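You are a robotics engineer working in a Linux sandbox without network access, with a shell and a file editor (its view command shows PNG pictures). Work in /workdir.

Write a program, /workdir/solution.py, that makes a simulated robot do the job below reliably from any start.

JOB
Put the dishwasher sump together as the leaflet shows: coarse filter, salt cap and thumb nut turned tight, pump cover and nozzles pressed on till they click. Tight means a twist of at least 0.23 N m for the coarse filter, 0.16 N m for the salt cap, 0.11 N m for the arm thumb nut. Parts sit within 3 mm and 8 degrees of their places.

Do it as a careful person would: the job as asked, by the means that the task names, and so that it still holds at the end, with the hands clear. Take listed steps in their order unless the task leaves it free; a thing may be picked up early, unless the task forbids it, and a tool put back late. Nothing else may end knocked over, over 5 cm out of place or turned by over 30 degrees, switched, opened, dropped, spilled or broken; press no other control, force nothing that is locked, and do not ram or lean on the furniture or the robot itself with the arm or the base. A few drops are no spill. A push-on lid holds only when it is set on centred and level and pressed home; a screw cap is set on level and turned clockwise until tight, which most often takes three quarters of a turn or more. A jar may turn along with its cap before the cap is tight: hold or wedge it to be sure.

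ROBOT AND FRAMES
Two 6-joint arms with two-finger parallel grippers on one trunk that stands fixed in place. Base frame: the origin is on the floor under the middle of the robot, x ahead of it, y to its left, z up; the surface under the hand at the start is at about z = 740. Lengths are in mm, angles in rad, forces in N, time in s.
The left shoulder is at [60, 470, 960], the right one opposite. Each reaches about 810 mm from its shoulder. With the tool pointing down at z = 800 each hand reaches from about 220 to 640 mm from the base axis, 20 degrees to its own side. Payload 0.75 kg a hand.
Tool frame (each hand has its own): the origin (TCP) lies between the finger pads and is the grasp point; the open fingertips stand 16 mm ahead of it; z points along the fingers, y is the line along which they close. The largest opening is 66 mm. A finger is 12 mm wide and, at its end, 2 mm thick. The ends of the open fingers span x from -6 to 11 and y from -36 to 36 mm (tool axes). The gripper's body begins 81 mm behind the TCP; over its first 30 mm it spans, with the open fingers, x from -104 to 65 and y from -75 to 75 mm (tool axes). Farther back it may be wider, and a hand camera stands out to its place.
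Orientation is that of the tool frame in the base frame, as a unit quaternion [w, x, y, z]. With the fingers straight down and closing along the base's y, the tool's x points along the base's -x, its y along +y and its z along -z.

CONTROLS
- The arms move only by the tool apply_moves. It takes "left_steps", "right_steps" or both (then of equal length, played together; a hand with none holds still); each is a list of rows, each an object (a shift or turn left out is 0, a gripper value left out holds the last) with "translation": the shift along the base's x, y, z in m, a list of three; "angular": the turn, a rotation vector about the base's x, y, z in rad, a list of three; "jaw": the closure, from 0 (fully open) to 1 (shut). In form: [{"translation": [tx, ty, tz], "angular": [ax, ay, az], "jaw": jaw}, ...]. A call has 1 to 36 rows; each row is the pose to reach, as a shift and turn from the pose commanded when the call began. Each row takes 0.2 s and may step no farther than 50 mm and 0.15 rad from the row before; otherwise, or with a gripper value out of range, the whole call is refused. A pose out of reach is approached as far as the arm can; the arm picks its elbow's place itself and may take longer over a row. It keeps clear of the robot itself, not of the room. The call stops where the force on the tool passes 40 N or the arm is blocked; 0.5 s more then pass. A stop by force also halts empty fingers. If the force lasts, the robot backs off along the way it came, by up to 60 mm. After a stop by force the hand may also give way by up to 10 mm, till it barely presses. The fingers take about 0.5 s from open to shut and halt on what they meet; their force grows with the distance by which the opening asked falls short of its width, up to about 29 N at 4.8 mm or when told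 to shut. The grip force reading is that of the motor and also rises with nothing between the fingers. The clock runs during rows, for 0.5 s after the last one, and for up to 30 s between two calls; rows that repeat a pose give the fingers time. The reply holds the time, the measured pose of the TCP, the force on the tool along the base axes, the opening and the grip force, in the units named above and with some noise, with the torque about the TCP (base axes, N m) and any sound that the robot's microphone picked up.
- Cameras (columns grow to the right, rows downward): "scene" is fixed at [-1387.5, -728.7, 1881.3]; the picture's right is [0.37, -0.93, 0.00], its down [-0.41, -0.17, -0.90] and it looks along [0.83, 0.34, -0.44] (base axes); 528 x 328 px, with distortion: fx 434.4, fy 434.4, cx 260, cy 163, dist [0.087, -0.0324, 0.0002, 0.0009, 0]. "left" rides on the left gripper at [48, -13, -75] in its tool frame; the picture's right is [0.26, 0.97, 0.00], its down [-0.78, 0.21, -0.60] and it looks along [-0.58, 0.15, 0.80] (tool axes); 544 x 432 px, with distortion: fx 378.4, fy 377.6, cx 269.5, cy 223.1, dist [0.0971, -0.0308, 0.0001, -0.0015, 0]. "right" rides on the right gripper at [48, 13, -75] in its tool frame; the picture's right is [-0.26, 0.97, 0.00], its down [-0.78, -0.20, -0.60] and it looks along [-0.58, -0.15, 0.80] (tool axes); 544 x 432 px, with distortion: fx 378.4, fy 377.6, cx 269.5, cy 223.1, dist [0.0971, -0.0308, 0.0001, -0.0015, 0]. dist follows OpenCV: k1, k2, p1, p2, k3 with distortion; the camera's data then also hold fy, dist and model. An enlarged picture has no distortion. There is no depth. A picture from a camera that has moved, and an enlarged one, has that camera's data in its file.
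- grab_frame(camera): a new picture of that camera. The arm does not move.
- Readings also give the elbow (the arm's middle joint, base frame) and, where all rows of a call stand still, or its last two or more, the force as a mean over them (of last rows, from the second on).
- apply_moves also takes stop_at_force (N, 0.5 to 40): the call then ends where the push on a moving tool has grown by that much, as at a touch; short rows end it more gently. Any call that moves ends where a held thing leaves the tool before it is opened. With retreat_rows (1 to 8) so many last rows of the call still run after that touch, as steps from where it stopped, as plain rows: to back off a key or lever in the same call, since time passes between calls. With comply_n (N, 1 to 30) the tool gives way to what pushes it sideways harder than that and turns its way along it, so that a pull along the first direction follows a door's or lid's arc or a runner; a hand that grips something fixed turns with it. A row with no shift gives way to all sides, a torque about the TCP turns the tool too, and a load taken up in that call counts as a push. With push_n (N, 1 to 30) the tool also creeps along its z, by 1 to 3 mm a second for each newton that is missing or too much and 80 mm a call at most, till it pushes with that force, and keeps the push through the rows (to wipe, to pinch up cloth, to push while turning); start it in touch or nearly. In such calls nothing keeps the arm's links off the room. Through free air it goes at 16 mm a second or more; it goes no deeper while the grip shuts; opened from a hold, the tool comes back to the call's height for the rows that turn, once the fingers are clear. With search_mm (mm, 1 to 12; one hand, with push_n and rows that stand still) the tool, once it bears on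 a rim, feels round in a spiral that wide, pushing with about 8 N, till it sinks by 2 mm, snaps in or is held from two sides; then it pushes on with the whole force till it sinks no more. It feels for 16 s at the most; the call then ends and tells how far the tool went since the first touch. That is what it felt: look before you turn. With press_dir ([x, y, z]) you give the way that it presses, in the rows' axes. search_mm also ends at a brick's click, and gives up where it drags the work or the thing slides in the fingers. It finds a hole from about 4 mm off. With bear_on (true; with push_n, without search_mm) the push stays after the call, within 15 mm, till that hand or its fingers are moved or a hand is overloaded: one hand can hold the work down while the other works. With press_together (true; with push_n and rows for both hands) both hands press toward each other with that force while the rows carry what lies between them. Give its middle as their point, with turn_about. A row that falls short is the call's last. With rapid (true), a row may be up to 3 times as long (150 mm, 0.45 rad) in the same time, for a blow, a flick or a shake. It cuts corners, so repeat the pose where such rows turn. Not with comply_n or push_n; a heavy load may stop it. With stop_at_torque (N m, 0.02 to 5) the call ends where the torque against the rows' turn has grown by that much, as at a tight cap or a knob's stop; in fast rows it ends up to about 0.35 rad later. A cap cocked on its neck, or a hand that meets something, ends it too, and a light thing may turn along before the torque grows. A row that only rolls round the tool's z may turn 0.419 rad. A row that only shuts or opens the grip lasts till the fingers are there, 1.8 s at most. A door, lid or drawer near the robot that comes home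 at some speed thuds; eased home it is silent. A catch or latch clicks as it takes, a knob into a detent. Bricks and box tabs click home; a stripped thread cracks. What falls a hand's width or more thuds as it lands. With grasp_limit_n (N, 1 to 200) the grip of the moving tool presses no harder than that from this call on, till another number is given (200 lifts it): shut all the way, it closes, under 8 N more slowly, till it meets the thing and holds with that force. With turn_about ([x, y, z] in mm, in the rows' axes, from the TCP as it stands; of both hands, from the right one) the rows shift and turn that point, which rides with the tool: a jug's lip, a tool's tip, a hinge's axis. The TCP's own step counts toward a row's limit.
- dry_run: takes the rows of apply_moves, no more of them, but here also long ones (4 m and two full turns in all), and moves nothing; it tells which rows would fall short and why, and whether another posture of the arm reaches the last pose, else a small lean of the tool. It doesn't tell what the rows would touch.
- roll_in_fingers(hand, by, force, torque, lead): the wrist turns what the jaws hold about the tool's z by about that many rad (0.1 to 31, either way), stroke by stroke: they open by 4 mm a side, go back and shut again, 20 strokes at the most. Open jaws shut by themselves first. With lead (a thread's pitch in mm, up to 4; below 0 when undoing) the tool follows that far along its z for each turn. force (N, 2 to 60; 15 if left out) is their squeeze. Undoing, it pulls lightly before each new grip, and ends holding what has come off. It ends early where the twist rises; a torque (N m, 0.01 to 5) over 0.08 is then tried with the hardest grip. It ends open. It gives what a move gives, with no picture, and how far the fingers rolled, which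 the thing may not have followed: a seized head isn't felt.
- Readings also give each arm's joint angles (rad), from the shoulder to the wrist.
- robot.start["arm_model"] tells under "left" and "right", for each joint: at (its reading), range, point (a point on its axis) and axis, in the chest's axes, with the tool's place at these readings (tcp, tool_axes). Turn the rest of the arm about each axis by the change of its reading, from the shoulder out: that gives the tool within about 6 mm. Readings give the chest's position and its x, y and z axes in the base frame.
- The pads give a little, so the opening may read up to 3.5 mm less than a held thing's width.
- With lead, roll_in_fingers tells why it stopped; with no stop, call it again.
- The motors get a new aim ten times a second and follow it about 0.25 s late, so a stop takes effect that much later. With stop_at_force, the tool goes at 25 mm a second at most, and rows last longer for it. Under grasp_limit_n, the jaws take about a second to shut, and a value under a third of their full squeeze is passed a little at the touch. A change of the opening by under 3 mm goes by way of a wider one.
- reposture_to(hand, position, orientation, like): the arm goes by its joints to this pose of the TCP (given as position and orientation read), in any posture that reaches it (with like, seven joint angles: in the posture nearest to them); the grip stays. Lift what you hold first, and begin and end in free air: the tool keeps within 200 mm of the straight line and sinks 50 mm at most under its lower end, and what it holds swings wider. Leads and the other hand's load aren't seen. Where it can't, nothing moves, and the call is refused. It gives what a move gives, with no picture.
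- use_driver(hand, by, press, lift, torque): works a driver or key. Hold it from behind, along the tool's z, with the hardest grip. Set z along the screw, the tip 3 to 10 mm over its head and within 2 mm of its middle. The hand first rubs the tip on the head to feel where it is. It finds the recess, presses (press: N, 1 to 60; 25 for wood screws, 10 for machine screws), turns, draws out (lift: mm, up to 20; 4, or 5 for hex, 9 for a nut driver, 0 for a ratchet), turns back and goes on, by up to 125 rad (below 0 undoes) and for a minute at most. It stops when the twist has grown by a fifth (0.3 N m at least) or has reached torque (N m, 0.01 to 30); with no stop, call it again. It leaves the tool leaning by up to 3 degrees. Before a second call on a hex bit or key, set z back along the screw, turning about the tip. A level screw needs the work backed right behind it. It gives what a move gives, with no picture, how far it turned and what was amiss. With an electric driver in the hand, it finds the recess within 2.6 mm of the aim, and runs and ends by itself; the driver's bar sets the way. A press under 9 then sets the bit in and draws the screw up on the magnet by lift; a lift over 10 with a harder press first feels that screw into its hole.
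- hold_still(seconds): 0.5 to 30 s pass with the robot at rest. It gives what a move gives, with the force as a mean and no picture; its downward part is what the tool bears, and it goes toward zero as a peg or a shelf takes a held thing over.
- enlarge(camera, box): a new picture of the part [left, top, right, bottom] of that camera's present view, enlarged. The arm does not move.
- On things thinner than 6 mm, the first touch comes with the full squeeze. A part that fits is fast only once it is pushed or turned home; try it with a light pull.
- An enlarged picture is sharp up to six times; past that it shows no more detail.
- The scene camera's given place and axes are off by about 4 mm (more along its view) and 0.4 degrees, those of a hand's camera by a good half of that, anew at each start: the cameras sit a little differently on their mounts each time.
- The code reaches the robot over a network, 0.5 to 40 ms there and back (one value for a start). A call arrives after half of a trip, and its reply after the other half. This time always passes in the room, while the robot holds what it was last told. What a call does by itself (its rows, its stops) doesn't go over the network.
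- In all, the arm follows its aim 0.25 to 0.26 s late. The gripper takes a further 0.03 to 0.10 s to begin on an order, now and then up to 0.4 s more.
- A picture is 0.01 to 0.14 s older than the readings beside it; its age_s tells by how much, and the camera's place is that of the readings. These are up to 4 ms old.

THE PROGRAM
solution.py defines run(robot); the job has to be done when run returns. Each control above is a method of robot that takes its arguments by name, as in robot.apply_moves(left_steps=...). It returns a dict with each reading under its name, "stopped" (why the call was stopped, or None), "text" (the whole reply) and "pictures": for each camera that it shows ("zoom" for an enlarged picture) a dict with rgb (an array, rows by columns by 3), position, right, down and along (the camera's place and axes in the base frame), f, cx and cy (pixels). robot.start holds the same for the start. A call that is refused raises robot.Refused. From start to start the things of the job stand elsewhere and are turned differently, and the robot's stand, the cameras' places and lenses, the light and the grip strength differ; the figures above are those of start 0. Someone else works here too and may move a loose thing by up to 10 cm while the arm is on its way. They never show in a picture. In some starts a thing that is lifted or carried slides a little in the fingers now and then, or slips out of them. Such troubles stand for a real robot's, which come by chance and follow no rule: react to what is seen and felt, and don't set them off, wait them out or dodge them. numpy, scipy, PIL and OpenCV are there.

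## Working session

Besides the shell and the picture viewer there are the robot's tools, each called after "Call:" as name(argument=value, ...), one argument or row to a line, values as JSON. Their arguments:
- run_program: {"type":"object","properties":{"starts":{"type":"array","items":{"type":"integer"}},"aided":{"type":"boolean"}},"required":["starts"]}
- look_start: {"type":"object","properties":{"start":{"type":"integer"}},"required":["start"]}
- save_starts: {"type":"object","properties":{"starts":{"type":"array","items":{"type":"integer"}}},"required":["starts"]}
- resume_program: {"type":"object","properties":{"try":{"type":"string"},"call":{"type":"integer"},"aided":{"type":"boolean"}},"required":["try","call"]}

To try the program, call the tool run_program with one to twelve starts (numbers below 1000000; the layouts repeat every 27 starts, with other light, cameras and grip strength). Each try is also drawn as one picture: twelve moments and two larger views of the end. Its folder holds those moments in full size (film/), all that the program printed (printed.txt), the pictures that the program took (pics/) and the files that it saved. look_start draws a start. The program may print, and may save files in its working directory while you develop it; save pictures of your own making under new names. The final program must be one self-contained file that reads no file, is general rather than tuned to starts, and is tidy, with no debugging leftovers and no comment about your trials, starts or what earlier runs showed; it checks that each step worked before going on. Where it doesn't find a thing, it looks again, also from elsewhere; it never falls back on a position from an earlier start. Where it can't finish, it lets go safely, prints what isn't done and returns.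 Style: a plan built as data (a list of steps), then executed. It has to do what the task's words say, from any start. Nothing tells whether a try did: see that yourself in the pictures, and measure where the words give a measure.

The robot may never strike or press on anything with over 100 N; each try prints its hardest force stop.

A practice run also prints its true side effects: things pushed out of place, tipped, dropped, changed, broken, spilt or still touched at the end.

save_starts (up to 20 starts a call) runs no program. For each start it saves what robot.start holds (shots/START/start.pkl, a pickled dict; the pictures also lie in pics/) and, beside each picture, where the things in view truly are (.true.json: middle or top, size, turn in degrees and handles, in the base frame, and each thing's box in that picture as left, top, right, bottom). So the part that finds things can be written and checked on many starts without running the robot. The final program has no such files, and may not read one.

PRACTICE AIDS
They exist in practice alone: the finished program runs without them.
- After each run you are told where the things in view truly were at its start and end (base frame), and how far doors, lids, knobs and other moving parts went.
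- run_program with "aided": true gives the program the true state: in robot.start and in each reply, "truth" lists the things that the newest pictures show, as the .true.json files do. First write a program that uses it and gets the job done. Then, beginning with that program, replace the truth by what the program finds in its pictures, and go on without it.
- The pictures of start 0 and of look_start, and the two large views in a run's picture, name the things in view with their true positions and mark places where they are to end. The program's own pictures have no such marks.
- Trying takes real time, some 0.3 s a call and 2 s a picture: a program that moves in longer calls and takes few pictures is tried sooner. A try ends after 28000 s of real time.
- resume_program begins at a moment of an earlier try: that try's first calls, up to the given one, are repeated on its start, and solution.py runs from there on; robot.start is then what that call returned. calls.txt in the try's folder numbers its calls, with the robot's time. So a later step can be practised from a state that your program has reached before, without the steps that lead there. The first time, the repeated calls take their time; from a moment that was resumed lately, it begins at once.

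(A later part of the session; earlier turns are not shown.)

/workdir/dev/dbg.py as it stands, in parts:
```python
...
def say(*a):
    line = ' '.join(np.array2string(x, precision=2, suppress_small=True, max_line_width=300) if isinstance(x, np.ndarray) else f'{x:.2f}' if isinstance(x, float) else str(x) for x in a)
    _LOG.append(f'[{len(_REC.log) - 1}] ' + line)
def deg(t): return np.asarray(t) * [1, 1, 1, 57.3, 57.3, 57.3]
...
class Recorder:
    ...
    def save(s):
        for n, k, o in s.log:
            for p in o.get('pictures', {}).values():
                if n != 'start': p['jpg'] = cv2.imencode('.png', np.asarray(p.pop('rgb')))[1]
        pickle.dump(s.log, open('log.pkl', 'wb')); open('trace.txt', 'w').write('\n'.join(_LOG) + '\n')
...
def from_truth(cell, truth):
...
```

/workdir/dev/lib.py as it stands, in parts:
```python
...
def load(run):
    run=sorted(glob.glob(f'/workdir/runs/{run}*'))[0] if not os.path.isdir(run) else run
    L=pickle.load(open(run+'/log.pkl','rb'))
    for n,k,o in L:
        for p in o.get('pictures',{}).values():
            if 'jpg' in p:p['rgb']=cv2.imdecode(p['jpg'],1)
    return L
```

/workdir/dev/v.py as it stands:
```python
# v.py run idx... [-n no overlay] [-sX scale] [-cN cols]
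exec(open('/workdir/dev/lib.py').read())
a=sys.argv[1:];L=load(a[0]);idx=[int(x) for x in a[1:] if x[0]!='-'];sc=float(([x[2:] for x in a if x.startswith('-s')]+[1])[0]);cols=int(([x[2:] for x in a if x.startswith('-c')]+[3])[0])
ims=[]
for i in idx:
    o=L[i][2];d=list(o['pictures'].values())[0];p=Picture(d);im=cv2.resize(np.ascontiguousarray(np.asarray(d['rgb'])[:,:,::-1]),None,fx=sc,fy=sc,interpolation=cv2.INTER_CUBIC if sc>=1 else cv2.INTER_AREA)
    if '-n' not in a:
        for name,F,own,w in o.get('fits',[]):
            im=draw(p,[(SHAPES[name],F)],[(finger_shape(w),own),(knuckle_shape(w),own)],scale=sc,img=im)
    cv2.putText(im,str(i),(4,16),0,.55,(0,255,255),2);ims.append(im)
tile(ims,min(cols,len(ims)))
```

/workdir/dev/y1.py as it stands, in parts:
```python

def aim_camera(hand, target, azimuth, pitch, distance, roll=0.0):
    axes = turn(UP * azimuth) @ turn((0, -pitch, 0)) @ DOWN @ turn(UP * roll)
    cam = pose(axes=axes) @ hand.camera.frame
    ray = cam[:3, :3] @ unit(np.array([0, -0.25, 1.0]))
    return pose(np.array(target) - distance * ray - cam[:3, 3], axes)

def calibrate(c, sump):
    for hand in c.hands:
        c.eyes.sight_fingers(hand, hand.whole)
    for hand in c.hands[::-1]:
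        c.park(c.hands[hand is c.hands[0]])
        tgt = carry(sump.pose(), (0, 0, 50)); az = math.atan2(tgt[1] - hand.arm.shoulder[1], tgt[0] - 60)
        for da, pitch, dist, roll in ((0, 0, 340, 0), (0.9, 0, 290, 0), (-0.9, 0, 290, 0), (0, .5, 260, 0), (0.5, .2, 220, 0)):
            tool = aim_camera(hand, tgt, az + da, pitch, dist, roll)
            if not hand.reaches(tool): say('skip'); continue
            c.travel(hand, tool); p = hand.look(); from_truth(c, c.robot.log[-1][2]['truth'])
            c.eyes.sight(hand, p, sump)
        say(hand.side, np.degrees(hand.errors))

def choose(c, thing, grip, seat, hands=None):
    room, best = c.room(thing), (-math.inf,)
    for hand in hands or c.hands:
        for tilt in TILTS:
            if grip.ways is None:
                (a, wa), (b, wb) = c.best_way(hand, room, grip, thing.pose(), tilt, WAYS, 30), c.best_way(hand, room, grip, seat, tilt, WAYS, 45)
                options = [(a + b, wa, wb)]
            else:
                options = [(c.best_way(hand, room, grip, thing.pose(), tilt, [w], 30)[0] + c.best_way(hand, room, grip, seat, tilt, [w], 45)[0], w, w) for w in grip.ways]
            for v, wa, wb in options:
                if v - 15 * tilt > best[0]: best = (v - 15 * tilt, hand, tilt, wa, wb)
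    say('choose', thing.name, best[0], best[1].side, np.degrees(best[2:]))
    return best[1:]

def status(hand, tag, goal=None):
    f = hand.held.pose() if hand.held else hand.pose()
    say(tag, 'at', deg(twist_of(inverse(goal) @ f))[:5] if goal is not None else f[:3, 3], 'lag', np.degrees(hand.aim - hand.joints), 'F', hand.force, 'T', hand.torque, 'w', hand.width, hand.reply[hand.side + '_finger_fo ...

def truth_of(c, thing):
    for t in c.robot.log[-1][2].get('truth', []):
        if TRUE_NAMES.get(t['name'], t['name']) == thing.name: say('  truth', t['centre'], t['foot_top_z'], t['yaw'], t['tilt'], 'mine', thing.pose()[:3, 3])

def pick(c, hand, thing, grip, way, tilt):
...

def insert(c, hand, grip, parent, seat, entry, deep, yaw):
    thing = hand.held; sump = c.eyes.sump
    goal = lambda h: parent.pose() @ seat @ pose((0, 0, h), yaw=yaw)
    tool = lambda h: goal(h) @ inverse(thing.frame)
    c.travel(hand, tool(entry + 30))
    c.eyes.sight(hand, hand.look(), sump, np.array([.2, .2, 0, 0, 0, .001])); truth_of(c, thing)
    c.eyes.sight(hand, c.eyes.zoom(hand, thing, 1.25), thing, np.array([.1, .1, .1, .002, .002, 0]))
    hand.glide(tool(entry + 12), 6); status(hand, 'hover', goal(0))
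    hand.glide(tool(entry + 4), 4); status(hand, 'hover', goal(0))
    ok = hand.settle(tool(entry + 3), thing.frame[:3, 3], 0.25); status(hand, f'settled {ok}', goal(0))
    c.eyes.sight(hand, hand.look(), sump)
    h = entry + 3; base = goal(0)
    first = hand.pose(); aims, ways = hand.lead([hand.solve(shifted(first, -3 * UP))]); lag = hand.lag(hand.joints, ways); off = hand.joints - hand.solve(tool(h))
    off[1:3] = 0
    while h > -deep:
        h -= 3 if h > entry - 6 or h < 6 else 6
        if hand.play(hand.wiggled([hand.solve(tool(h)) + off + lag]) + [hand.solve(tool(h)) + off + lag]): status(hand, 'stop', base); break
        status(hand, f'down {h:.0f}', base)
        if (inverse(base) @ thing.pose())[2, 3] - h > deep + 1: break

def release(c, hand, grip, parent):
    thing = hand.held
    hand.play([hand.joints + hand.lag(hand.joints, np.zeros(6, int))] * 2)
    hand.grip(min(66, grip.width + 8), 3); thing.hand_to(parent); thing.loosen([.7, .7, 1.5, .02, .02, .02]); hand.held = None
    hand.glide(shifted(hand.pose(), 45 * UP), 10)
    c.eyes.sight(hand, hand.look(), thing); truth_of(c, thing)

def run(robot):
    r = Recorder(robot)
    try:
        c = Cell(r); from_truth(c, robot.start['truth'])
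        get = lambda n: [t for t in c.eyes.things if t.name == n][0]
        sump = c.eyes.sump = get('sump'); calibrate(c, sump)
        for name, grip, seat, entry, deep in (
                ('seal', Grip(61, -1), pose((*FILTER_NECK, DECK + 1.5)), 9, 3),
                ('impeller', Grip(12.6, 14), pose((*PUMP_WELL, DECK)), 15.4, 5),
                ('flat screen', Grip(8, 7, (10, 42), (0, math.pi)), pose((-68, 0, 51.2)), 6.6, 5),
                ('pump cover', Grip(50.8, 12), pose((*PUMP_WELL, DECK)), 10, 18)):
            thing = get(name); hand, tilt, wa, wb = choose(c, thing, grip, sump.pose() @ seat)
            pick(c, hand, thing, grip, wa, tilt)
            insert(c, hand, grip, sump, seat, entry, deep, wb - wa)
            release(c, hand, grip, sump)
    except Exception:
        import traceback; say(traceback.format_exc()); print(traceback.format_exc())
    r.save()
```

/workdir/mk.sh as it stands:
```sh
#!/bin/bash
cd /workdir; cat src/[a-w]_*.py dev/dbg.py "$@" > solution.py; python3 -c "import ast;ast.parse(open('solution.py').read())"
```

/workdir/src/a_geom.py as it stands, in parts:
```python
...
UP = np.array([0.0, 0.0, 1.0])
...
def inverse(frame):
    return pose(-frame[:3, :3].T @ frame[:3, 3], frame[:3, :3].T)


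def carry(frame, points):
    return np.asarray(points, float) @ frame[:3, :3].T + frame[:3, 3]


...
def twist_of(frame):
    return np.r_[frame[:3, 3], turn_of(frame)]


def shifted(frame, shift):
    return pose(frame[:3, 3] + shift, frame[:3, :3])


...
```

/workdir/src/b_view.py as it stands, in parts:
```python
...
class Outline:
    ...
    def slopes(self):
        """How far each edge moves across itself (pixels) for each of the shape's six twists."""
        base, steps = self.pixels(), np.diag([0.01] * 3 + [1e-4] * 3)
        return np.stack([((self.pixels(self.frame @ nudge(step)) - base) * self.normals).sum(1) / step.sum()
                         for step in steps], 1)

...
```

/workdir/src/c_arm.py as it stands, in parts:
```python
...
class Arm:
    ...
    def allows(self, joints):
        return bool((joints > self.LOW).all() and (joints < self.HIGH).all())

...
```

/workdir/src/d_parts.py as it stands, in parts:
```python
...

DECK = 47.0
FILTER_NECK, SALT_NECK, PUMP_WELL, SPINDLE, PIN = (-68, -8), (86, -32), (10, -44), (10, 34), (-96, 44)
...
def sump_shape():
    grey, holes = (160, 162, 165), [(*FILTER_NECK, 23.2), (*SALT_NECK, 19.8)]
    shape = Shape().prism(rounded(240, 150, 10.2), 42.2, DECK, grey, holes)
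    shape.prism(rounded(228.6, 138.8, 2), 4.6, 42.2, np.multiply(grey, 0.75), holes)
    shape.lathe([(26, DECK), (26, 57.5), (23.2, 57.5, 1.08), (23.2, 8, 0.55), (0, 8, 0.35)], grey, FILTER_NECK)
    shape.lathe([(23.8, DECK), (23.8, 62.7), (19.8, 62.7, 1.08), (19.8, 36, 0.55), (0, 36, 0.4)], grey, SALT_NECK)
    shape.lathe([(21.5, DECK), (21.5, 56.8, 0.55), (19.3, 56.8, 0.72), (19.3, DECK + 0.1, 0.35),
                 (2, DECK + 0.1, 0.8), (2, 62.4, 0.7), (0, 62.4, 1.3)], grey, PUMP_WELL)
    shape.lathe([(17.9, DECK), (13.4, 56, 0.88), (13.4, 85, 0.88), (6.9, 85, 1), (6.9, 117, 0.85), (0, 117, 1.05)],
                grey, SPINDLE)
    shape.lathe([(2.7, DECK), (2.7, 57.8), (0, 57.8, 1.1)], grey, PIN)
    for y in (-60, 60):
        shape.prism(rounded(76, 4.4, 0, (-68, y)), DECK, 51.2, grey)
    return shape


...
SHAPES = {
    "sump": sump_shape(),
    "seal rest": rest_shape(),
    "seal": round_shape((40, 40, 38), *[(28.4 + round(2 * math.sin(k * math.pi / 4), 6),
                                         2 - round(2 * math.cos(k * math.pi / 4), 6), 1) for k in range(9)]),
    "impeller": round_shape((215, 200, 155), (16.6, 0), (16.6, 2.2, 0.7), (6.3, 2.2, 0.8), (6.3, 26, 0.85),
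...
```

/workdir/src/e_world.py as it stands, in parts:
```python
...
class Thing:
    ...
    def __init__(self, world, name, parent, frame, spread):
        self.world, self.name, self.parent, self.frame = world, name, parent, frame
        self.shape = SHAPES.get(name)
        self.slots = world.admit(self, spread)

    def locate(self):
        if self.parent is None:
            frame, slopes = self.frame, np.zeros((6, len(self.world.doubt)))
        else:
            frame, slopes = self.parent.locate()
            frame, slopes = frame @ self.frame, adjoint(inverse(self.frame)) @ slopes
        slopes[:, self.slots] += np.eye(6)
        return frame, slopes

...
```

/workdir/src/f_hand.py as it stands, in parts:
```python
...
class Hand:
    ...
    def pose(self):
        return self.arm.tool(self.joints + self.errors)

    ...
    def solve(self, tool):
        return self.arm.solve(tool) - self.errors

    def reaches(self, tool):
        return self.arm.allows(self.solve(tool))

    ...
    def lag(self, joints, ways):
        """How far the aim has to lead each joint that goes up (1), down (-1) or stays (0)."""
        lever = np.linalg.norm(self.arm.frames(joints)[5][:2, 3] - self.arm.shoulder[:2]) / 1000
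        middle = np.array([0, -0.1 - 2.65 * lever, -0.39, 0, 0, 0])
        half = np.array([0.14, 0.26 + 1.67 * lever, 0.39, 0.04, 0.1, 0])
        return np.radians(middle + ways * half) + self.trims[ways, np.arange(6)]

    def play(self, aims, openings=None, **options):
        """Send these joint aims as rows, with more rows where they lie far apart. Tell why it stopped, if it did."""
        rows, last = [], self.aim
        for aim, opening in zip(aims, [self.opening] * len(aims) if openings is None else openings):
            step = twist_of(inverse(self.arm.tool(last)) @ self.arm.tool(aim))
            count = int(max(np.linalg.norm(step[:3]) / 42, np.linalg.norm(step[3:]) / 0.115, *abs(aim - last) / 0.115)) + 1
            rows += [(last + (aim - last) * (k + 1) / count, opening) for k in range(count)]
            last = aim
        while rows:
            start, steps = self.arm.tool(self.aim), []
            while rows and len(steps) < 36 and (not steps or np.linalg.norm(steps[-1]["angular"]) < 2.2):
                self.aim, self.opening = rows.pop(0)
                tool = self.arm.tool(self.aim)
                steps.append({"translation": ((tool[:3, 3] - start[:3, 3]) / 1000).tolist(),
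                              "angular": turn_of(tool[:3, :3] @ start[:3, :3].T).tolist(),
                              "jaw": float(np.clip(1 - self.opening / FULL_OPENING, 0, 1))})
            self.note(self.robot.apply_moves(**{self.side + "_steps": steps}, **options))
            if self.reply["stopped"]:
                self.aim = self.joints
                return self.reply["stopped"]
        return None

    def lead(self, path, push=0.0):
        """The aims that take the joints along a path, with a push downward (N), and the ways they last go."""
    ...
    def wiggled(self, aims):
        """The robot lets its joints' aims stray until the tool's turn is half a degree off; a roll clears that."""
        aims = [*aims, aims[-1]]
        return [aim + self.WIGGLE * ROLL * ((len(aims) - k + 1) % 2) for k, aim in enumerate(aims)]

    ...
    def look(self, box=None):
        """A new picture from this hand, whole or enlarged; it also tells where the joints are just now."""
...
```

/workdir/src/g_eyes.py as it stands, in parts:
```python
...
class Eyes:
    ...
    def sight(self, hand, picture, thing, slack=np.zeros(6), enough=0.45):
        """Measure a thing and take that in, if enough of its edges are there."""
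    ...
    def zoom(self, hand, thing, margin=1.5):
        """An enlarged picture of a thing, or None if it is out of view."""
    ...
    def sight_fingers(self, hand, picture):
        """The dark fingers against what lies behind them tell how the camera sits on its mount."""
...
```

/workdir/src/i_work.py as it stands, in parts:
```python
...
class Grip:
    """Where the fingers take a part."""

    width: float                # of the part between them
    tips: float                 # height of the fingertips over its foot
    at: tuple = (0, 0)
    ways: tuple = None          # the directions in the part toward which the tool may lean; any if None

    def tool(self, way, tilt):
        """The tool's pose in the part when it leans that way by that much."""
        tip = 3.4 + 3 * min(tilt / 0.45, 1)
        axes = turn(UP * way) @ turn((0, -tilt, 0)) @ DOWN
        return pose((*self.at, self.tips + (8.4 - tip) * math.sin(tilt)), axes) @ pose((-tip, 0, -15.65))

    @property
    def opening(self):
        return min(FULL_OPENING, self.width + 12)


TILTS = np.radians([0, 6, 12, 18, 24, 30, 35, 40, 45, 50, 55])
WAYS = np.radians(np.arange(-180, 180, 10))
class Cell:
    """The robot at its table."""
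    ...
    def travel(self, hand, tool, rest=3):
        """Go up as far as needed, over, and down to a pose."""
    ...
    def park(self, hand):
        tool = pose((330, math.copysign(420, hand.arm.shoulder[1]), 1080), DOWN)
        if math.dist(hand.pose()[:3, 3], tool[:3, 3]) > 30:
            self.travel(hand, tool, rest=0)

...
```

View /workdir/m.png

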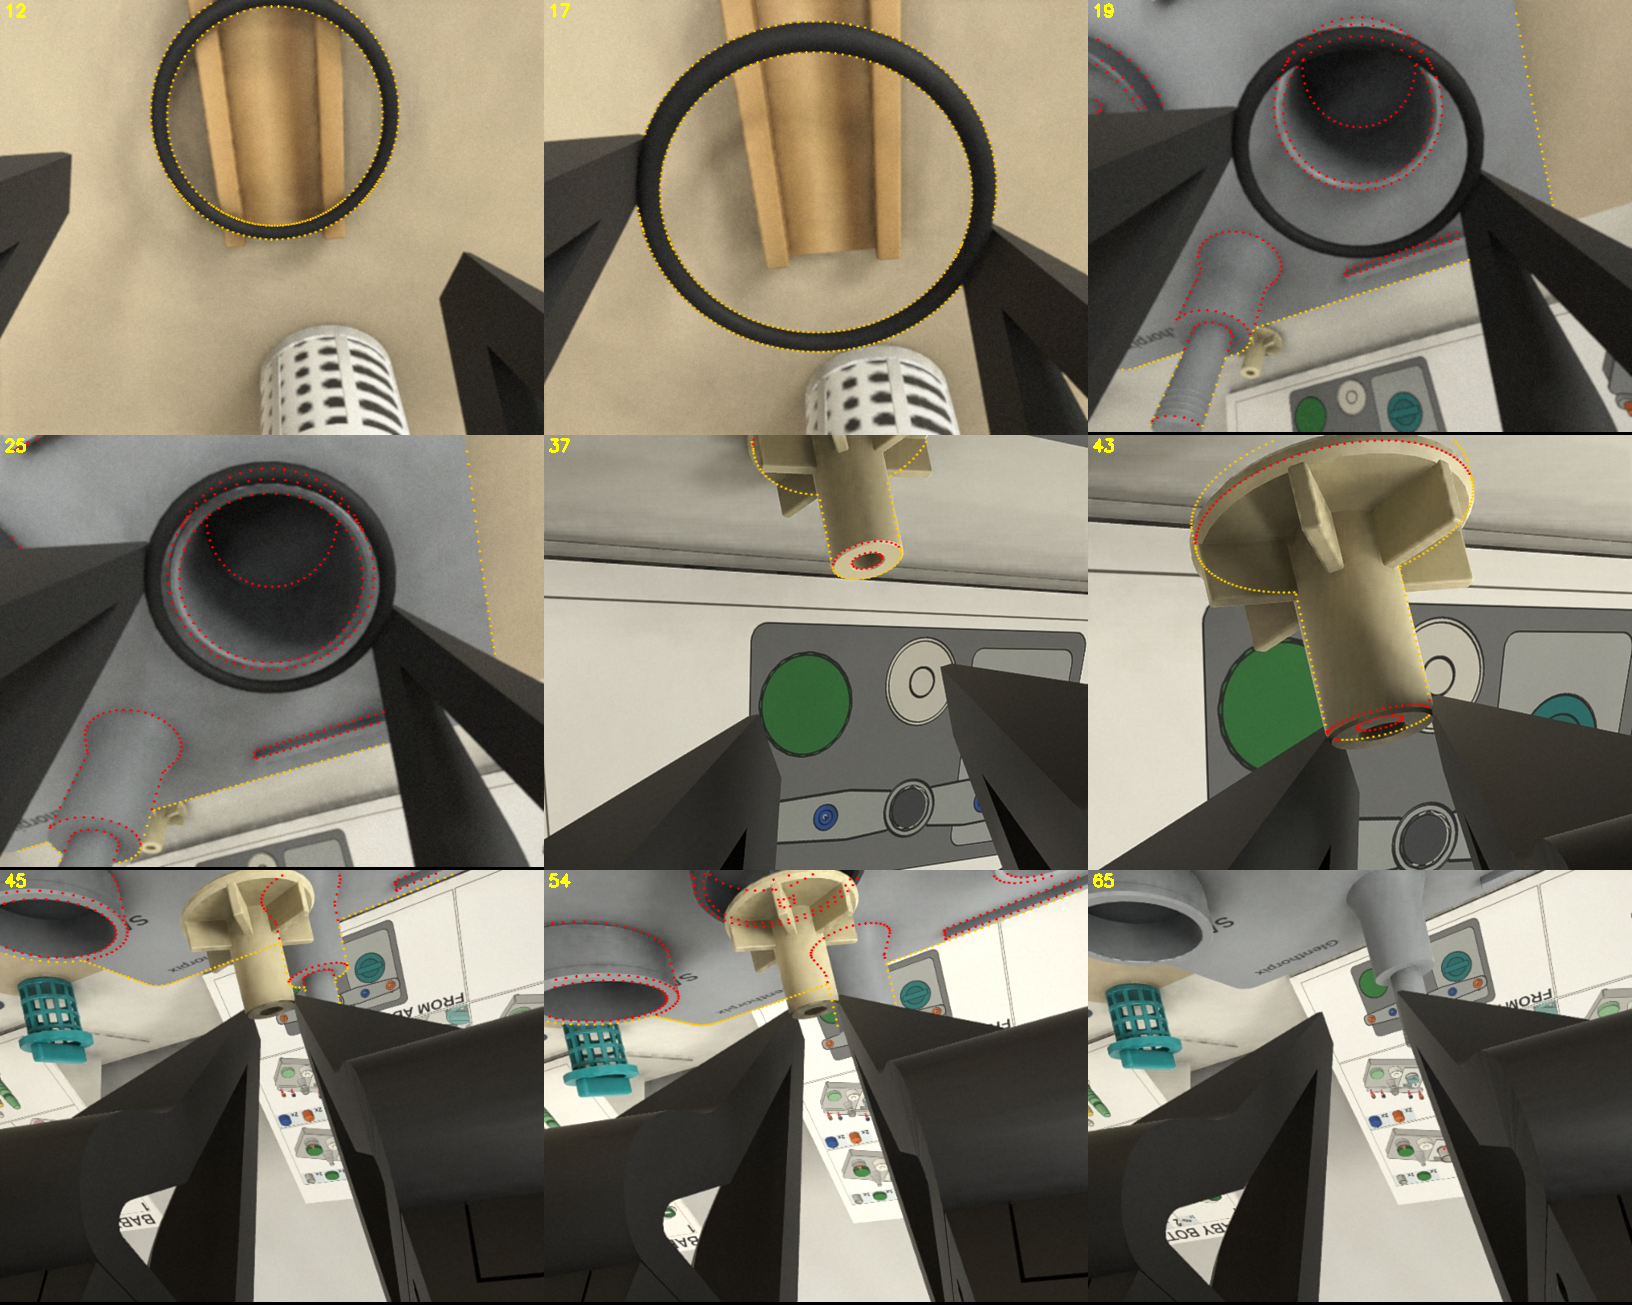

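```bash
cd /workdir; python3 - <<'E'
exec(open('dev/lib.py').read())
Z=pickle.load(open('dev/zooms.pkl','rb'));print(type(Z),len(Z))
if isinstance(Z,dict):print({k:len(v) for k,v in Z.items()});print(type(list(Z.values())[0][0]),[type(x) for x in list(Z.values())[0][0]])
else: print([type(x) for x in Z[0]])
E
sed -n 1,40p dev/p1.py | cut -c1-260
```

```text
<class 'list'> 33
[<class 'str'>, <class 'int'>, <class 'str'>, <class 'list'>, <class 'dict'>, <class 'dict'>, <class 'dict'>]
exec(open('/workdir/dev/kin.py').read())
Z=pickle.load(open('dev/zooms.pkl','rb'))
CAL={'left':(np.r_[0.42,-.02,3.0,np.radians([-.17,-.01,-.02])],np.radians([.5,-.07,.25,-.03,.38,-.44])),
     'right':(np.r_[-1.56,2.62,-2.63,np.radians([.16,-.03,-.02])],np.radians([1.86,.04,-.29,-3.33,-1.96,-1.29]))}
def cam(k):
    r,i,h,P,z,f,o=Z[k]
    q=ikn(h,Picture(f).read@inverse(mount(h)),readq(o,h))
    C=fk(h,q+CAL[h][1])@mount(h)@nudge(CAL[h][0])
    return C@inverse(Picture(f).read)@Picture(z).read
def torus(R,r,zc): return [(R+r*math.cos(a),zc+r*math.sin(a)) for a in np.linspace(-math.pi/2,1.5*math.pi,9)]
def seal(R,r): return Shape().lathe([(R+r*round(math.cos(a),6),2+r*round(math.sin(a),6),1) for a in np.linspace(-math.pi/2,1.5*math.pi,9)],(40,40,38))
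def fine(ro,rb,ri,zb,h=58): return Shape().lathe([(rb,0),(rb,zb,.9),(ro,zb,.9),(ro,h,.9),(ri,h,1),(ri,2,.6),(0,2,.3)],(225,225,215))
def imp(rd,zd,rh,ri,zv,rv,tv,h=26):
    s=Shape().lathe([(rd,0),(rd,zd,.7),(rh,zd,.8),(rh,h,.85),(ri,h,1.15),(ri,1,.4)],(215,200,155))
    return s
def ring(ro,ri,h=9): return Shape().lathe([(ro,0),(ro,h,.7),(ri,h,1),(ri,0,.5)],(200,60,50))
def cover(ro,z1,rt,z2,rb,h=32): return Shape().lathe([(ro,0),(ro,z1,.82),(rt,z2,.92),(rb,z2,1),(rb,h,.8),(0,h,1)],(228,226,218))
def cap(ro,rt,z1,h=19): return Shape().lathe([(ro,0),(ro,z1,.7),(rt,h,.8),(0,h,1)],(80,165,80))
def nut(ro,rt,z1,h=17): return Shape().lathe([(ro,0),(ro,z1,.55),(rt,h,.7),(0,h,1)],(95,96,98))
def noz(ro,rt,z1,rd,h,col): return Shape().lathe([(ro,0),(ro,z1,.75),(rt,h,.9),(rd,h,1),(0,h,.25)],col)
def blue(**k): return noz(h=15,col=(55,100,190),**k)
def orange(**k): return noz(h=19,col=(250,140,50),**k)
def coarse(rb,z1,rf,z2,ri,bl,bw,z3,h=65):
    c=(40,135,130)
    return Shape().lathe([(rb,0),(rb,z1,.6),(rf,z1,.6),(rf,z2,.8),(ri,z2,1),(ri,2,.5)],c).prism(rounded(bl,bw),z3,h,c)
def screen(t,hx,hy,hr,px,py,pr,bx,by,bl,bw,cr,L,W):
    c=(135,135,130)
    s=Shape().prism(rounded(L,W,cr),0,t,c,holes=[(hx,hy,hr),(px,py,pr)]).lathe([(hr,t),(hr,0)],c,(hx,hy)).lathe([(pr,t),(pr,0)],c,(px,py))
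    return s.prism(rounded(bl,bw,0,(bx,by)),t,20,(70,72,75))
def arm(rh,h,ri,w0,x1,w1,w2,x2,w3,zb,zl,p1,p2,rp,L=122):
    c=(165,168,170);s=Shape().lathe([(rh,0),(rh,h,.8),(ri,h,1),(ri,0,.5)],c)
    for sg in(-1,1):
        s.prism([(sg*x,y*w) for x,w in((12,w0),(x1,w1),(x2,w2),(L,w3)) for y in(-1,1)],zl,zb,c)
        for p in(p1,p2):s.lathe([(rp,zb),(rp,19),(0,19)],(95,96,98),(sg*p,0))
    return s
def rest(w,rw,zb,L,W):
    c=(205,160,100);s=Shape().prism(rounded(W,L),0,zb,np.array(c)*.85)
    for x in(-w,w):s.prism(rounded(rw,L,0,(x,0)),zb,9,c)
    return s
PARTS={
```

```bash
cd /workdir; python3 - <<'E'
s=open('src/f_hand.py').read()
old=s[s.index("            step = twist_of(inverse(self.arm.tool(last))"):s.index("            rows += [(last +")]
s=s.replace(old,"""            steps = np.array([self.arm.slopes(joints) @ (aim - last) for joints in np.linspace(last, aim, 4)])
            count = int((np.linalg.norm(steps.reshape(4, 2, 3), axis=2) / (42, 0.115)).max()) + 1
""")
open('src/f_hand.py','w').write(s)
s=open('src/d_parts.py').read()
s=s.replace("DECK = 47.0","DECK = 46.0")
for a,b in (("42.2, DECK","41.2, DECK"),("4.6, 42.2","3.6, 41.2"),("57.5","56.5"),("(23.2, 8, 0.55), (0, 8,","(23.2, 7, 0.55), (0, 7,"),("62.7","61.7"),("(19.8, 36, 0.55), (0, 36","(19.8, 35, 0.55), (0, 35"),("56.8","55.8"),("62.4","61.4"),("(13.4, 56,","(13.4, 55,"),(", 85,",", 84,"),(", 117,",", 116.3,"),("57.8","56.8"),("DECK, 51.2","DECK, 50.2")):
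    assert a in s,a; s=s.replace(a,b)
open('src/d_parts.py','w').write(s)
s=open('dev/y1.py').read()
a=s.index("def calibrate");b=s.index("def choose")
s=s[:a]+'''def calibrate(c, sump):
    for hand in c.hands:
        c.eyes.sight_fingers(hand, hand.whole)
    for hand in c.hands[::-1]:
        c.park(c.hands[hand is c.hands[0]])
        tgt = carry(sump.pose(), (0, 0, 50)); az = math.atan2(tgt[1] - hand.arm.shoulder[1], tgt[0] - 60)
        for da, pitch, dist, roll in ((0, 0, 330, 0), (0.9, 0.2, 290, 0), (-0.9, 0.2, 290, 0), (0, .5, 300, 0), (0.5, .2, 220, 0)):
            tool = aim_camera(hand, tgt, az + da, pitch, dist, roll)
            if not hand.reaches(tool): say('skip'); continue
            c.travel(hand, tool); p = hand.look(); from_truth(c, c.robot.log[-1][2]['truth'])
            c.eyes.sight(hand, p, sump)
        say(hand.side, np.degrees(hand.errors))

'''+s[b:]
s=s.replace("def aim_camera(hand, target, azimuth, pitch, distance, roll=0.0):\n","def aim_camera(hand, target, azimuth, pitch, distance, roll=0.0):\n    for k in range(12):\n        tool = _aim_camera(hand, target, azimuth, pitch + .05 * k, distance, roll)\n        if hand.reaches(tool): break\n    return tool\n\ndef _aim_camera(hand, target, azimuth, pitch, distance, roll=0.0):\n")
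a=s.index("def run(")
open('dev/y0.py','w').write(s[:a])
open('dev/y1.py','w').write('''
def run(robot):
    r = Recorder(robot)
    try:
        import os; say(os.getcwd(), os.path.exists('/workdir/runs'))
        c = Cell(r); from_truth(c, robot.start['truth'])
        get = lambda n: [t for t in c.eyes.things if t.name == n][0]
        sump = c.eyes.sump = get('sump'); calibrate(c, sump)
        for name in ('flat screen', 'coarse filter', 'spray arm', 'impeller', 'fine filter', 'thumb nut'):
            thing = get(name); hand = c.hands[int(thing.pose()[1, 3] < 0)]; c.park(c.hands[hand is c.hands[0]])
            tgt = carry(thing.pose(), thing.shape.middle); az = math.atan2(tgt[1] - hand.arm.shoulder[1], tgt[0] - 60)
            for da, pitch in ((0, 0), (1.0, .3), (-1.0, .3))[:3 if name in ('flat screen', 'coarse filter', 'spray arm') else 1]:
                tool = aim_camera(hand, tgt, az + da, pitch, 260)
                if not hand.reaches(tool): continue
                c.travel(hand, tool); c.eyes.sight(hand, c.eyes.zoom(hand, thing, 1.1), thing); truth_of(c, thing)
    except Exception:
        import traceback; say(traceback.format_exc()); print(traceback.format_exc())
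    r.save()
''')
E
./mk.sh dev/y0.py dev/y1.py
```

```text
(no output)
```

Call:
run_program(
  starts=[4],
  aided=true,
)

```text
start 4: the program ran to its end; ended at 103 s after 51 calls; force stops 0; side effects: none; picture: runs/015_start4/film.png
truly, at the start (base frame, mm): dishwasher sump middle [523.0, 4.0, 798.0], turned -98.0 degrees; sump seal middle [397.0, 222.0, 751.0], turned -95.0 degrees; flat screen middle [545.0, 195.0, 750.0], turned -90.0 degrees; fine filter middle [316.0, 213.0, 769.0], turned 26.0 degrees; pump impeller middle [322.0, -172.0, 753.0], turned -132.0 degrees; bearing ring middle [455.0, -164.0, 744.0], turned 150.0 degrees; spray arm middle [310.0, -5.0, 750.0], turned -90.0 degrees; coarse filter middle [594.0, -283.0, 773.0], turned -10.0 degrees; pump cover middle [484.0, -234.0, 756.0], turned -27.0 degrees; salt cap middle [370.0, -249.0, 750.0], turned -108.0 degrees; arm thumb nut middle [257.0, -163.0, 749.0], turned 107.0 degrees; blue nozzle middle [494.0, 280.0, 747.0], turned -138.0 degrees; blue nozzle middle [384.0, -6.0, 747.0], turned -108.0 degrees; orange nozzle middle [371.0, 43.0, 749.0], turned -26.0 degrees; trap cup middle [393.0, 317.0, 764.0], turned -90.0 degrees; seal rest middle [397.0, 222.0, 744.0], turned -95.0 degrees
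truly, at the end (base frame, mm): dishwasher sump middle [523.0, 4.0, 798.0], turned -98.0 degrees; sump seal middle [397.0, 222.0, 751.0], turned -95.0 degrees; flat screen middle [545.0, 195.0, 750.0], turned -90.0 degrees; fine filter middle [316.0, 213.0, 769.0], turned 26.0 degrees; pump impeller middle [322.0, -172.0, 753.0], turned -132.0 degrees; spray arm middle [310.0, -5.0, 750.0], turned -90.0 degrees; coarse filter middle [594.0, -283.0, 773.0], turned -10.0 degrees; pump cover middle [484.0, -234.0, 756.0], turned -27.0 degrees; salt cap middle [370.0, -249.0, 750.0], turned -108.0 degrees; arm thumb nut middle [257.0, -163.0, 749.0], turned 107.0 degrees; blue nozzle middle [494.0, 280.0, 747.0], turned -138.0 degrees; orange nozzle middle [304.0, 153.0, 749.0], turned -47.0 degrees; blue nozzle middle [384.0, -6.0, 747.0], turned -108.0 degrees; orange nozzle middle [371.0, 43.0, 749.0], turned -26.0 degrees; bottle teat middle [315.0, -350.0, 758.0], turned -90.0 degrees; yellow baby bottle middle [400.0, -355.0, 796.0], turned -90.0 degrees
```

```bash
cd /workdir; cut -c1-150 runs/015*/trace.txt | grep -v travel; python3 dev/v.py 015 $(grep "sight" runs/015*/trace.txt | grep -v sump | sed 's/\[\([0-9]*\)\].*/\1/') -c4 -s0.9
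```

```text
[0] /workdir/runs/015_start4 True
[2] fingers left 1.00
[2] fingers right 0.98
[5] sight right sump True 0.78 663 f 378 [520.42   0.43  -0.     0.01   0.   -97.7 ]
[7] sight right sump True 0.79 672 f 378 [520.77   0.78   0.     0.01   0.01 -97.87]
[9] sight right sump True 0.89 837 f 378 [520.75   0.82   0.     0.     0.   -97.86]
[11] sight right sump True 0.81 842 f 378 [520.88   0.89   0.    -0.     0.   -97.85]
[13] sight right sump True 0.78 720 f 378 [520.6    0.67   0.    -0.02   0.   -97.81]
[13] right [ 0.57  0.48 -0.57 -2.41  1.68 -1.09]
[16] sight left sump True 0.83 789 f 378 [519.39   1.85   0.    -0.02  -0.   -97.66]
[18] sight left sump True 0.89 856 f 378 [519.14   2.09   0.    -0.02   0.   -97.66]
[20] sight left sump True 0.83 626 f 378 [519.09   2.15   0.    -0.02   0.   -97.64]
[22] sight left sump True 0.93 823 f 378 [519.13   2.03   0.    -0.04   0.   -97.7 ]
[24] sight left sump True 0.79 773 f 378 [518.97   2.18   0.    -0.04   0.   -97.67]
[24] left [ 0.65  0.08  0.06 -1.85  1.05  2.2 ]
[26] sight left flat screen True 0.85 571 f 676 [540.75 194.31  -0.01   0.06  -0.02 -89.87]
[26]   truth [545.0, 195.0, 750.0] [740.0, 760.0] -90.00 0 mine [540.75 194.31 739.92]
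[28] sight left flat screen True 0.84 664 f 672 [540.46 194.58  -0.02   0.05  -0.06 -90.05]
[28]   truth [545.0, 195.0, 750.0] [740.0, 760.0] -90.00 0 mine [540.46 194.58 739.78]
[30] sight left flat screen True 0.85 634 f 680 [540.51 194.44  -0.02   0.06  -0.04 -90.07]
[30]   truth [545.0, 195.0, 750.0] [740.0, 760.0] -90.00 0 mine [540.51 194.44 739.82]
[33] sight right coarse filter True 0.67 616 f 1276 [ 589.39 -284.16   -0.     -0.      0.02  -12.32]
[33]   truth [594.0, -283.0, 773.0] [740.0, 805.0] -10.00 0 mine [ 589.39 -284.16  739.9 ]
[35] sight right coarse filter False 0.29 585 f 1261 [ 589.39 -284.16   -0.     -0.      0.02  -12.32]
[35]   truth [594.0, -283.0, 773.0] [740.0, 805.0] -10.00 0 mine [ 589.39 -284.16  739.9 ]
[37] sight right coarse filter True 0.63 634 f 1261 [ 589.56 -284.04   -0.02   -0.02    0.03  -11.84]
[37]   truth [594.0, -283.0, 773.0] [740.0, 805.0] -10.00 0 mine [ 589.56 -284.04  739.74]
[39] sight right spray arm True 0.79 378 f 416 [306.3   -6.32  -0.01  -0.02  -0.   -90.1 ]
[39]   truth [310.0, -5.0, 750.0] [740.0, 759.0] -90.00 0 mine [306.3   -6.32 739.7 ]
[41] sight right spray arm True 0.91 367 f 418 [306.37  -5.66  -0.    -0.01  -0.02 -90.07]
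[41]   truth [310.0, -5.0, 750.0] [740.0, 759.0] -90.00 0 mine [306.37  -5.66 739.69]
[43] sight right spray arm True 0.85 399 f 413 [306.31  -6.    -0.01  -0.01  -0.03 -90.06]
[43]   truth [310.0, -5.0, 750.0] [740.0, 759.0] -90.00 0 mine [306.31  -6.   739.67]
[45] sight right impeller True 0.86 375 f 1828 [ 318.72 -173.53    0.01    0.01    0.   -132.01]
[45]   truth [322.0, -172.0, 753.0] [740.0, 766.0] -132.00 0 mine [ 318.72 -173.53  739.79]
[48] sight left fine filter True 0.90 593 f 1351 [312.27 210.96   0.    -0.01  -0.01  26.  ]
[48]   truth [316.0, 213.0, 769.0] [740.0, 798.0] 26.00 0 mine [312.27 210.96 739.81]
[51] sight right thumb nut True 0.63 427 f 1813 [ 254.13 -164.09   -0.      0.      0.01  107.01]
[51]   truth [257.0, -163.0, 749.0] [740.0, 757.0] 107.00 0 mine [ 254.13 -164.09  739.81]
```

View /workdir/m.png

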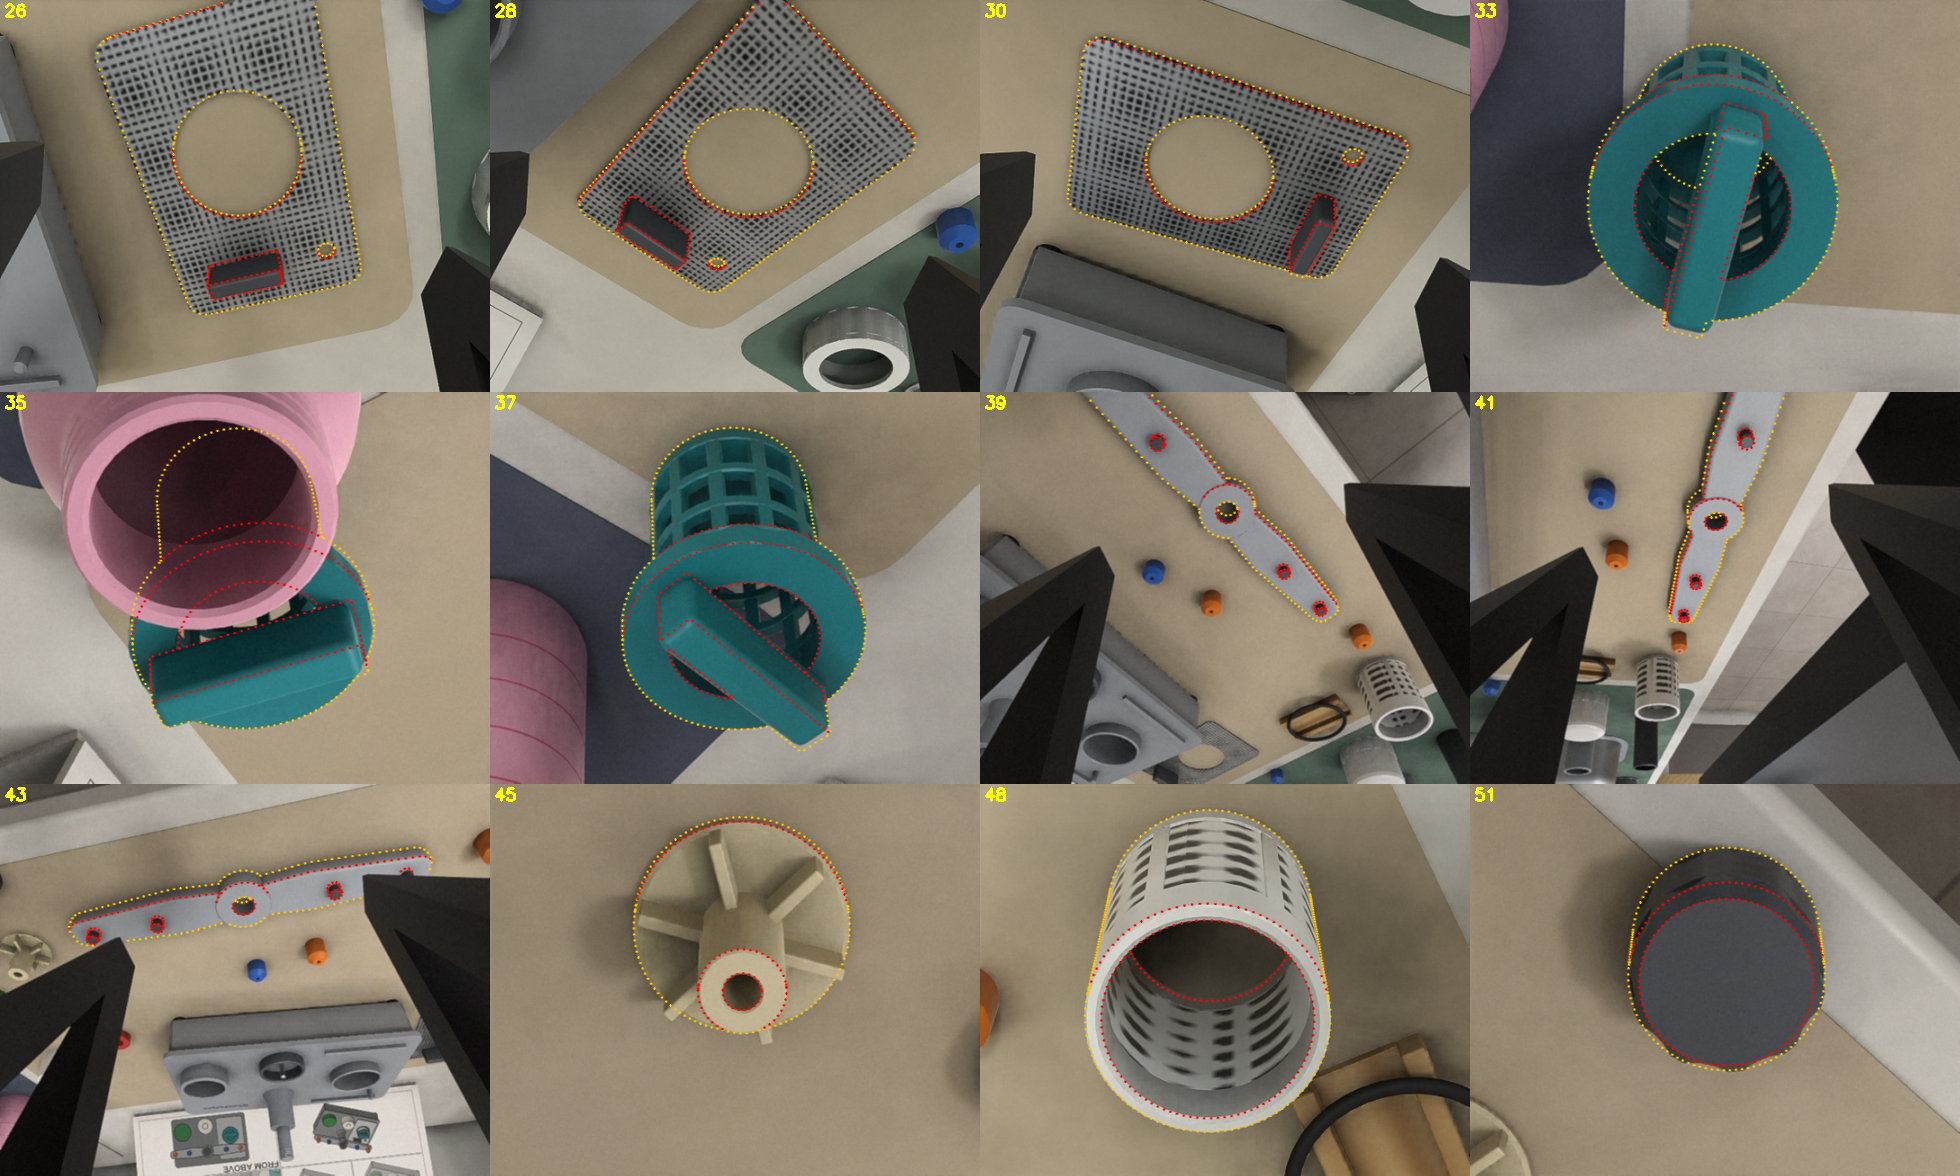

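```bash
cd /workdir; python3 - <<'E'
s=open('src/e_world.py').read()
s=s.replace("        self.shape = SHAPES.get(name)\n","").replace('''    def locate(self):
        if self.parent is None:''','''    @property
    def shape(self):
        return SHAPES[self.name]

    def locate(self):
        if self.parent is None:''')
open('src/e_world.py','w').write(s)
open('dev/dbg.py','a').write('''
class _P(pickle.Pickler):
    def persistent_id(s, o):
        if isinstance(o, Recorder): return 'robot'
        if isinstance(o, type) and o.__module__ == Cell.__module__: return o.__name__
class _U(pickle.Unpickler):
    def persistent_load(s, k): return _REC if k == 'robot' else globals()[k]
def keep(obj, tag=''):
    n = len(_REC.log) - 1; say('KEEP', tag)
    with open(f'state_{n}.pkl', 'wb') as f: _P(f, 2).dump(obj)
def resume(run, n):
    import glob
    return _U(open(glob.glob(f'/workdir/runs/{run}*/state_{n}.pkl')[0], 'rb')).load()
''')
s=open('dev/y0.py').read()
s=s.replace("def choose(c, thing, grip, seat, hands=None):","def choose(c, thing, grip, seat, hands=None, least=0):").replace("for tilt in TILTS:","for tilt in TILTS[TILTS >= least]:")
s=s.replace("def insert(c, hand, grip, parent, seat, entry, deep, yaw):","def insert(c, hand, grip, parent, seat, entry, deep, yaw):")
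s=s.replace("    c.eyes.sight(hand, hand.look(), sump)\n    h = entry","    c.eyes.sight(hand, hand.look(), parent)\n    h = entry")
s+='''
def press(hand, base, forces):
    for f in forces:
        q = hand.solve(base @ inverse(hand.held.frame))
        here = hand.held.pose(); q = hand.solve(pose(np.r_[base[:2, 3], here[2, 3]], base[:3, :3]) @ inverse(hand.held.frame))
        aims, ways = hand.lead([hand.solve(shifted(hand.pose(), -3 * UP))])
        aim = q + hand.lag(q, ways) - f * hand.arm.slopes(q)[2] / hand.STIFFNESS
        hand.play(hand.wiggled([aim]) + [aim]); status(hand, f'press {f}', base)
        if 'click' in hand.reply['text']: break

def stroke(c, hand, axis, angle, step, push, rows, **opt):
    start = inverse(axis) @ hand.pose(); done = 0; h0 = hand.pose()
    while done < angle - 1e-6:
        here = hand.pose(); dz = here[2, 3] - h0[2, 3]
        path = [hand.solve(axis @ pose((0, 0, dz), yaw=-(done + step * (k + 1))) @ start) for k in range(rows)]
        if not all(hand.arm.allows(q) for q in path): say('end of reach'); break
        aims, ways = hand.lead(path, push); done += step * rows
        st = hand.play(aims[1:], **opt)
        rel = twist_of(inverse(axis) @ hand.pose() @ inverse(start) )
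        say('turn', math.degrees(done), deg(rel), 'lag', np.degrees(hand.aim - hand.joints), 'F', hand.force, 'T', hand.torque, hand.width)
        if st: return st
'''
open('dev/y0.py','w').write(s)
open('dev/y1.py','w').write('''
def run(robot):
    r = Recorder(robot)
    try:
        c = Cell(r); from_truth(c, robot.start['truth'])
        get = lambda n: [t for t in c.eyes.things if t.name == n][0]
        sump = c.eyes.sump = get('sump'); calibrate(c, sump)
        Q = math.pi / 2
        for name, grip, seat, entry, deep in (
                ('seal', Grip(61, -1), pose((*FILTER_NECK, DECK + 1.5)), 9, 3),
                ('impeller', Grip(12.6, 14), pose((*PUMP_WELL, DECK)), 15.4, 3),
                ('flat screen', Grip(8, 6, (10, 42), (0, 2 * Q)), pose((-68, 0, 50.2)), 6.6, 5),
                ('pump cover', Grip(50.8, 12), pose((*PUMP_WELL, DECK)), 10, 3),
                ('fine filter', Grip(45.6, 52), pose((*FILTER_NECK, 7)), 49.5, 3),
                ('salt cap', Grip(56.4, 5), pose((*SALT_NECK, DECK)), 15.7, 3)):
            thing = get(name); hand, tilt, wa, wb = choose(c, thing, grip, sump.pose() @ seat)
            pick(c, hand, thing, grip, wa, tilt)
            insert(c, hand, grip, sump, seat, entry, deep, wb - wa)
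            base = sump.pose() @ seat @ pose(yaw=wb - wa)
            keep((c, hand, grip, base), name)
            if name == 'pump cover': press(hand, base, (10, 15, 20, 25, 30))
            if name == 'salt cap': stroke(c, hand, base, 3.0, 0.1, 4, 3)
            release(c, hand, grip, sump)
    except Exception:
        import traceback; say(traceback.format_exc()); print(traceback.format_exc())
    r.save()
''')
E
./mk.sh dev/y0.py dev/y1.py
```

```text
(no output)
```

Call:
run_program(
  starts=[4],
  aided=true,
)

```text
start 4: the program ran to its end; ended at 133 s after 85 calls; force stops 0; side effects: none; picture: runs/016_start4/film.png
truly, at the start (base frame, mm): dishwasher sump middle [523.0, 4.0, 798.0], turned -98.0 degrees; sump seal middle [397.0, 222.0, 751.0], turned -95.0 degrees; flat screen middle [545.0, 195.0, 750.0], turned -90.0 degrees; fine filter middle [316.0, 213.0, 769.0], turned 26.0 degrees; pump impeller middle [322.0, -172.0, 753.0], turned -132.0 degrees; bearing ring middle [455.0, -164.0, 744.0], turned 150.0 degrees; spray arm middle [310.0, -5.0, 750.0], turned -90.0 degrees; coarse filter middle [594.0, -283.0, 773.0], turned -10.0 degrees; pump cover middle [484.0, -234.0, 756.0], turned -27.0 degrees; salt cap middle [370.0, -249.0, 750.0], turned -108.0 degrees; arm thumb nut middle [257.0, -163.0, 749.0], turned 107.0 degrees; blue nozzle middle [494.0, 280.0, 747.0], turned -138.0 degrees; blue nozzle middle [384.0, -6.0, 747.0], turned -108.0 degrees; orange nozzle middle [371.0, 43.0, 749.0], turned -26.0 degrees; trap cup middle [393.0, 317.0, 764.0], turned -90.0 degrees; seal rest middle [397.0, 222.0, 744.0], turned -95.0 degrees
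truly, at the end (base frame, mm): dishwasher sump middle [523.0, 4.0, 798.0], turned -98.0 degrees; sump seal middle [524.0, 72.0, 788.0], turned -108.0 degrees; flat screen middle [545.0, 195.0, 750.0], turned -90.0 degrees; fine filter middle [316.0, 213.0, 769.0], turned 26.0 degrees; pump impeller middle [478.0, 0.0, 799.0], turned -128.0 degrees; bearing ring middle [455.0, -164.0, 744.0], turned 150.0 degrees; spray arm middle [310.0, -5.0, 750.0], turned -90.0 degrees; coarse filter middle [594.0, -283.0, 773.0], turned -10.0 degrees; pump cover middle [484.0, -234.0, 756.0], turned -27.0 degrees; salt cap middle [370.0, -249.0, 750.0], turned -108.0 degrees; union nut middle [580.0, 317.0, 751.0], turned -90.0 degrees; flanged tailpiece middle [580.0, 397.0, 771.0], turned -90.0 degrees; trap body middle [485.0, 361.0, 777.0], turned -90.0 degrees; seal rest middle [397.0, 223.0, 744.0], turned -95.0 degrees; trap cup middle [393.0, 317.0, 764.0], turned -90.0 degrees; dip tube middle [395.0, 397.0, 774.0], turned -90.0 degrees
Traceback (most recent call last):
  File "solution.py", line 1182, in run
    pick(c, hand, thing, grip, wa, tilt)
    ~~~~^^^^^^^^^^^^^^^^^^^^^^^^^^^^^^^^
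  File "solution.py", line 1104, in pick
    c.eyes.sight(hand, c.eyes.zoom(hand, thing, 1.8), thing, np.array([2, 2, 0, 0, 0, .02])); truth_of(c, thing)
    ~~~~~~~~~~~~^^^^^^^^^^^^^^^^^^^^^^^^^^^^^^^^^^^^^^^^^^^^^^^^^^^^^^^^^^^^^^^^^^^^^^^^^^^^
  File "solution.py", line 793, in sight
    fit = self.measure(hand, picture, thing, slack)
  File "solution.py", line 784, in measure
    doubt = slopes @ self.world.doubt @ slopes.T + np.diag(np.square(slack)) + self.floor(picture, thing.shape, frame)
                                                                               ~~~~~~~~~~^^^^^^^^^^^^^^^^^^^^^^^^^^^^^
  File "solution.py", line 775, in floor
    blur = 0.04 + 0.2 * distance / picture.focal[0]
                                   ^^^^^^^^^^^^^
AttributeError: 'NoneType' object has no attribute 'focal'
```

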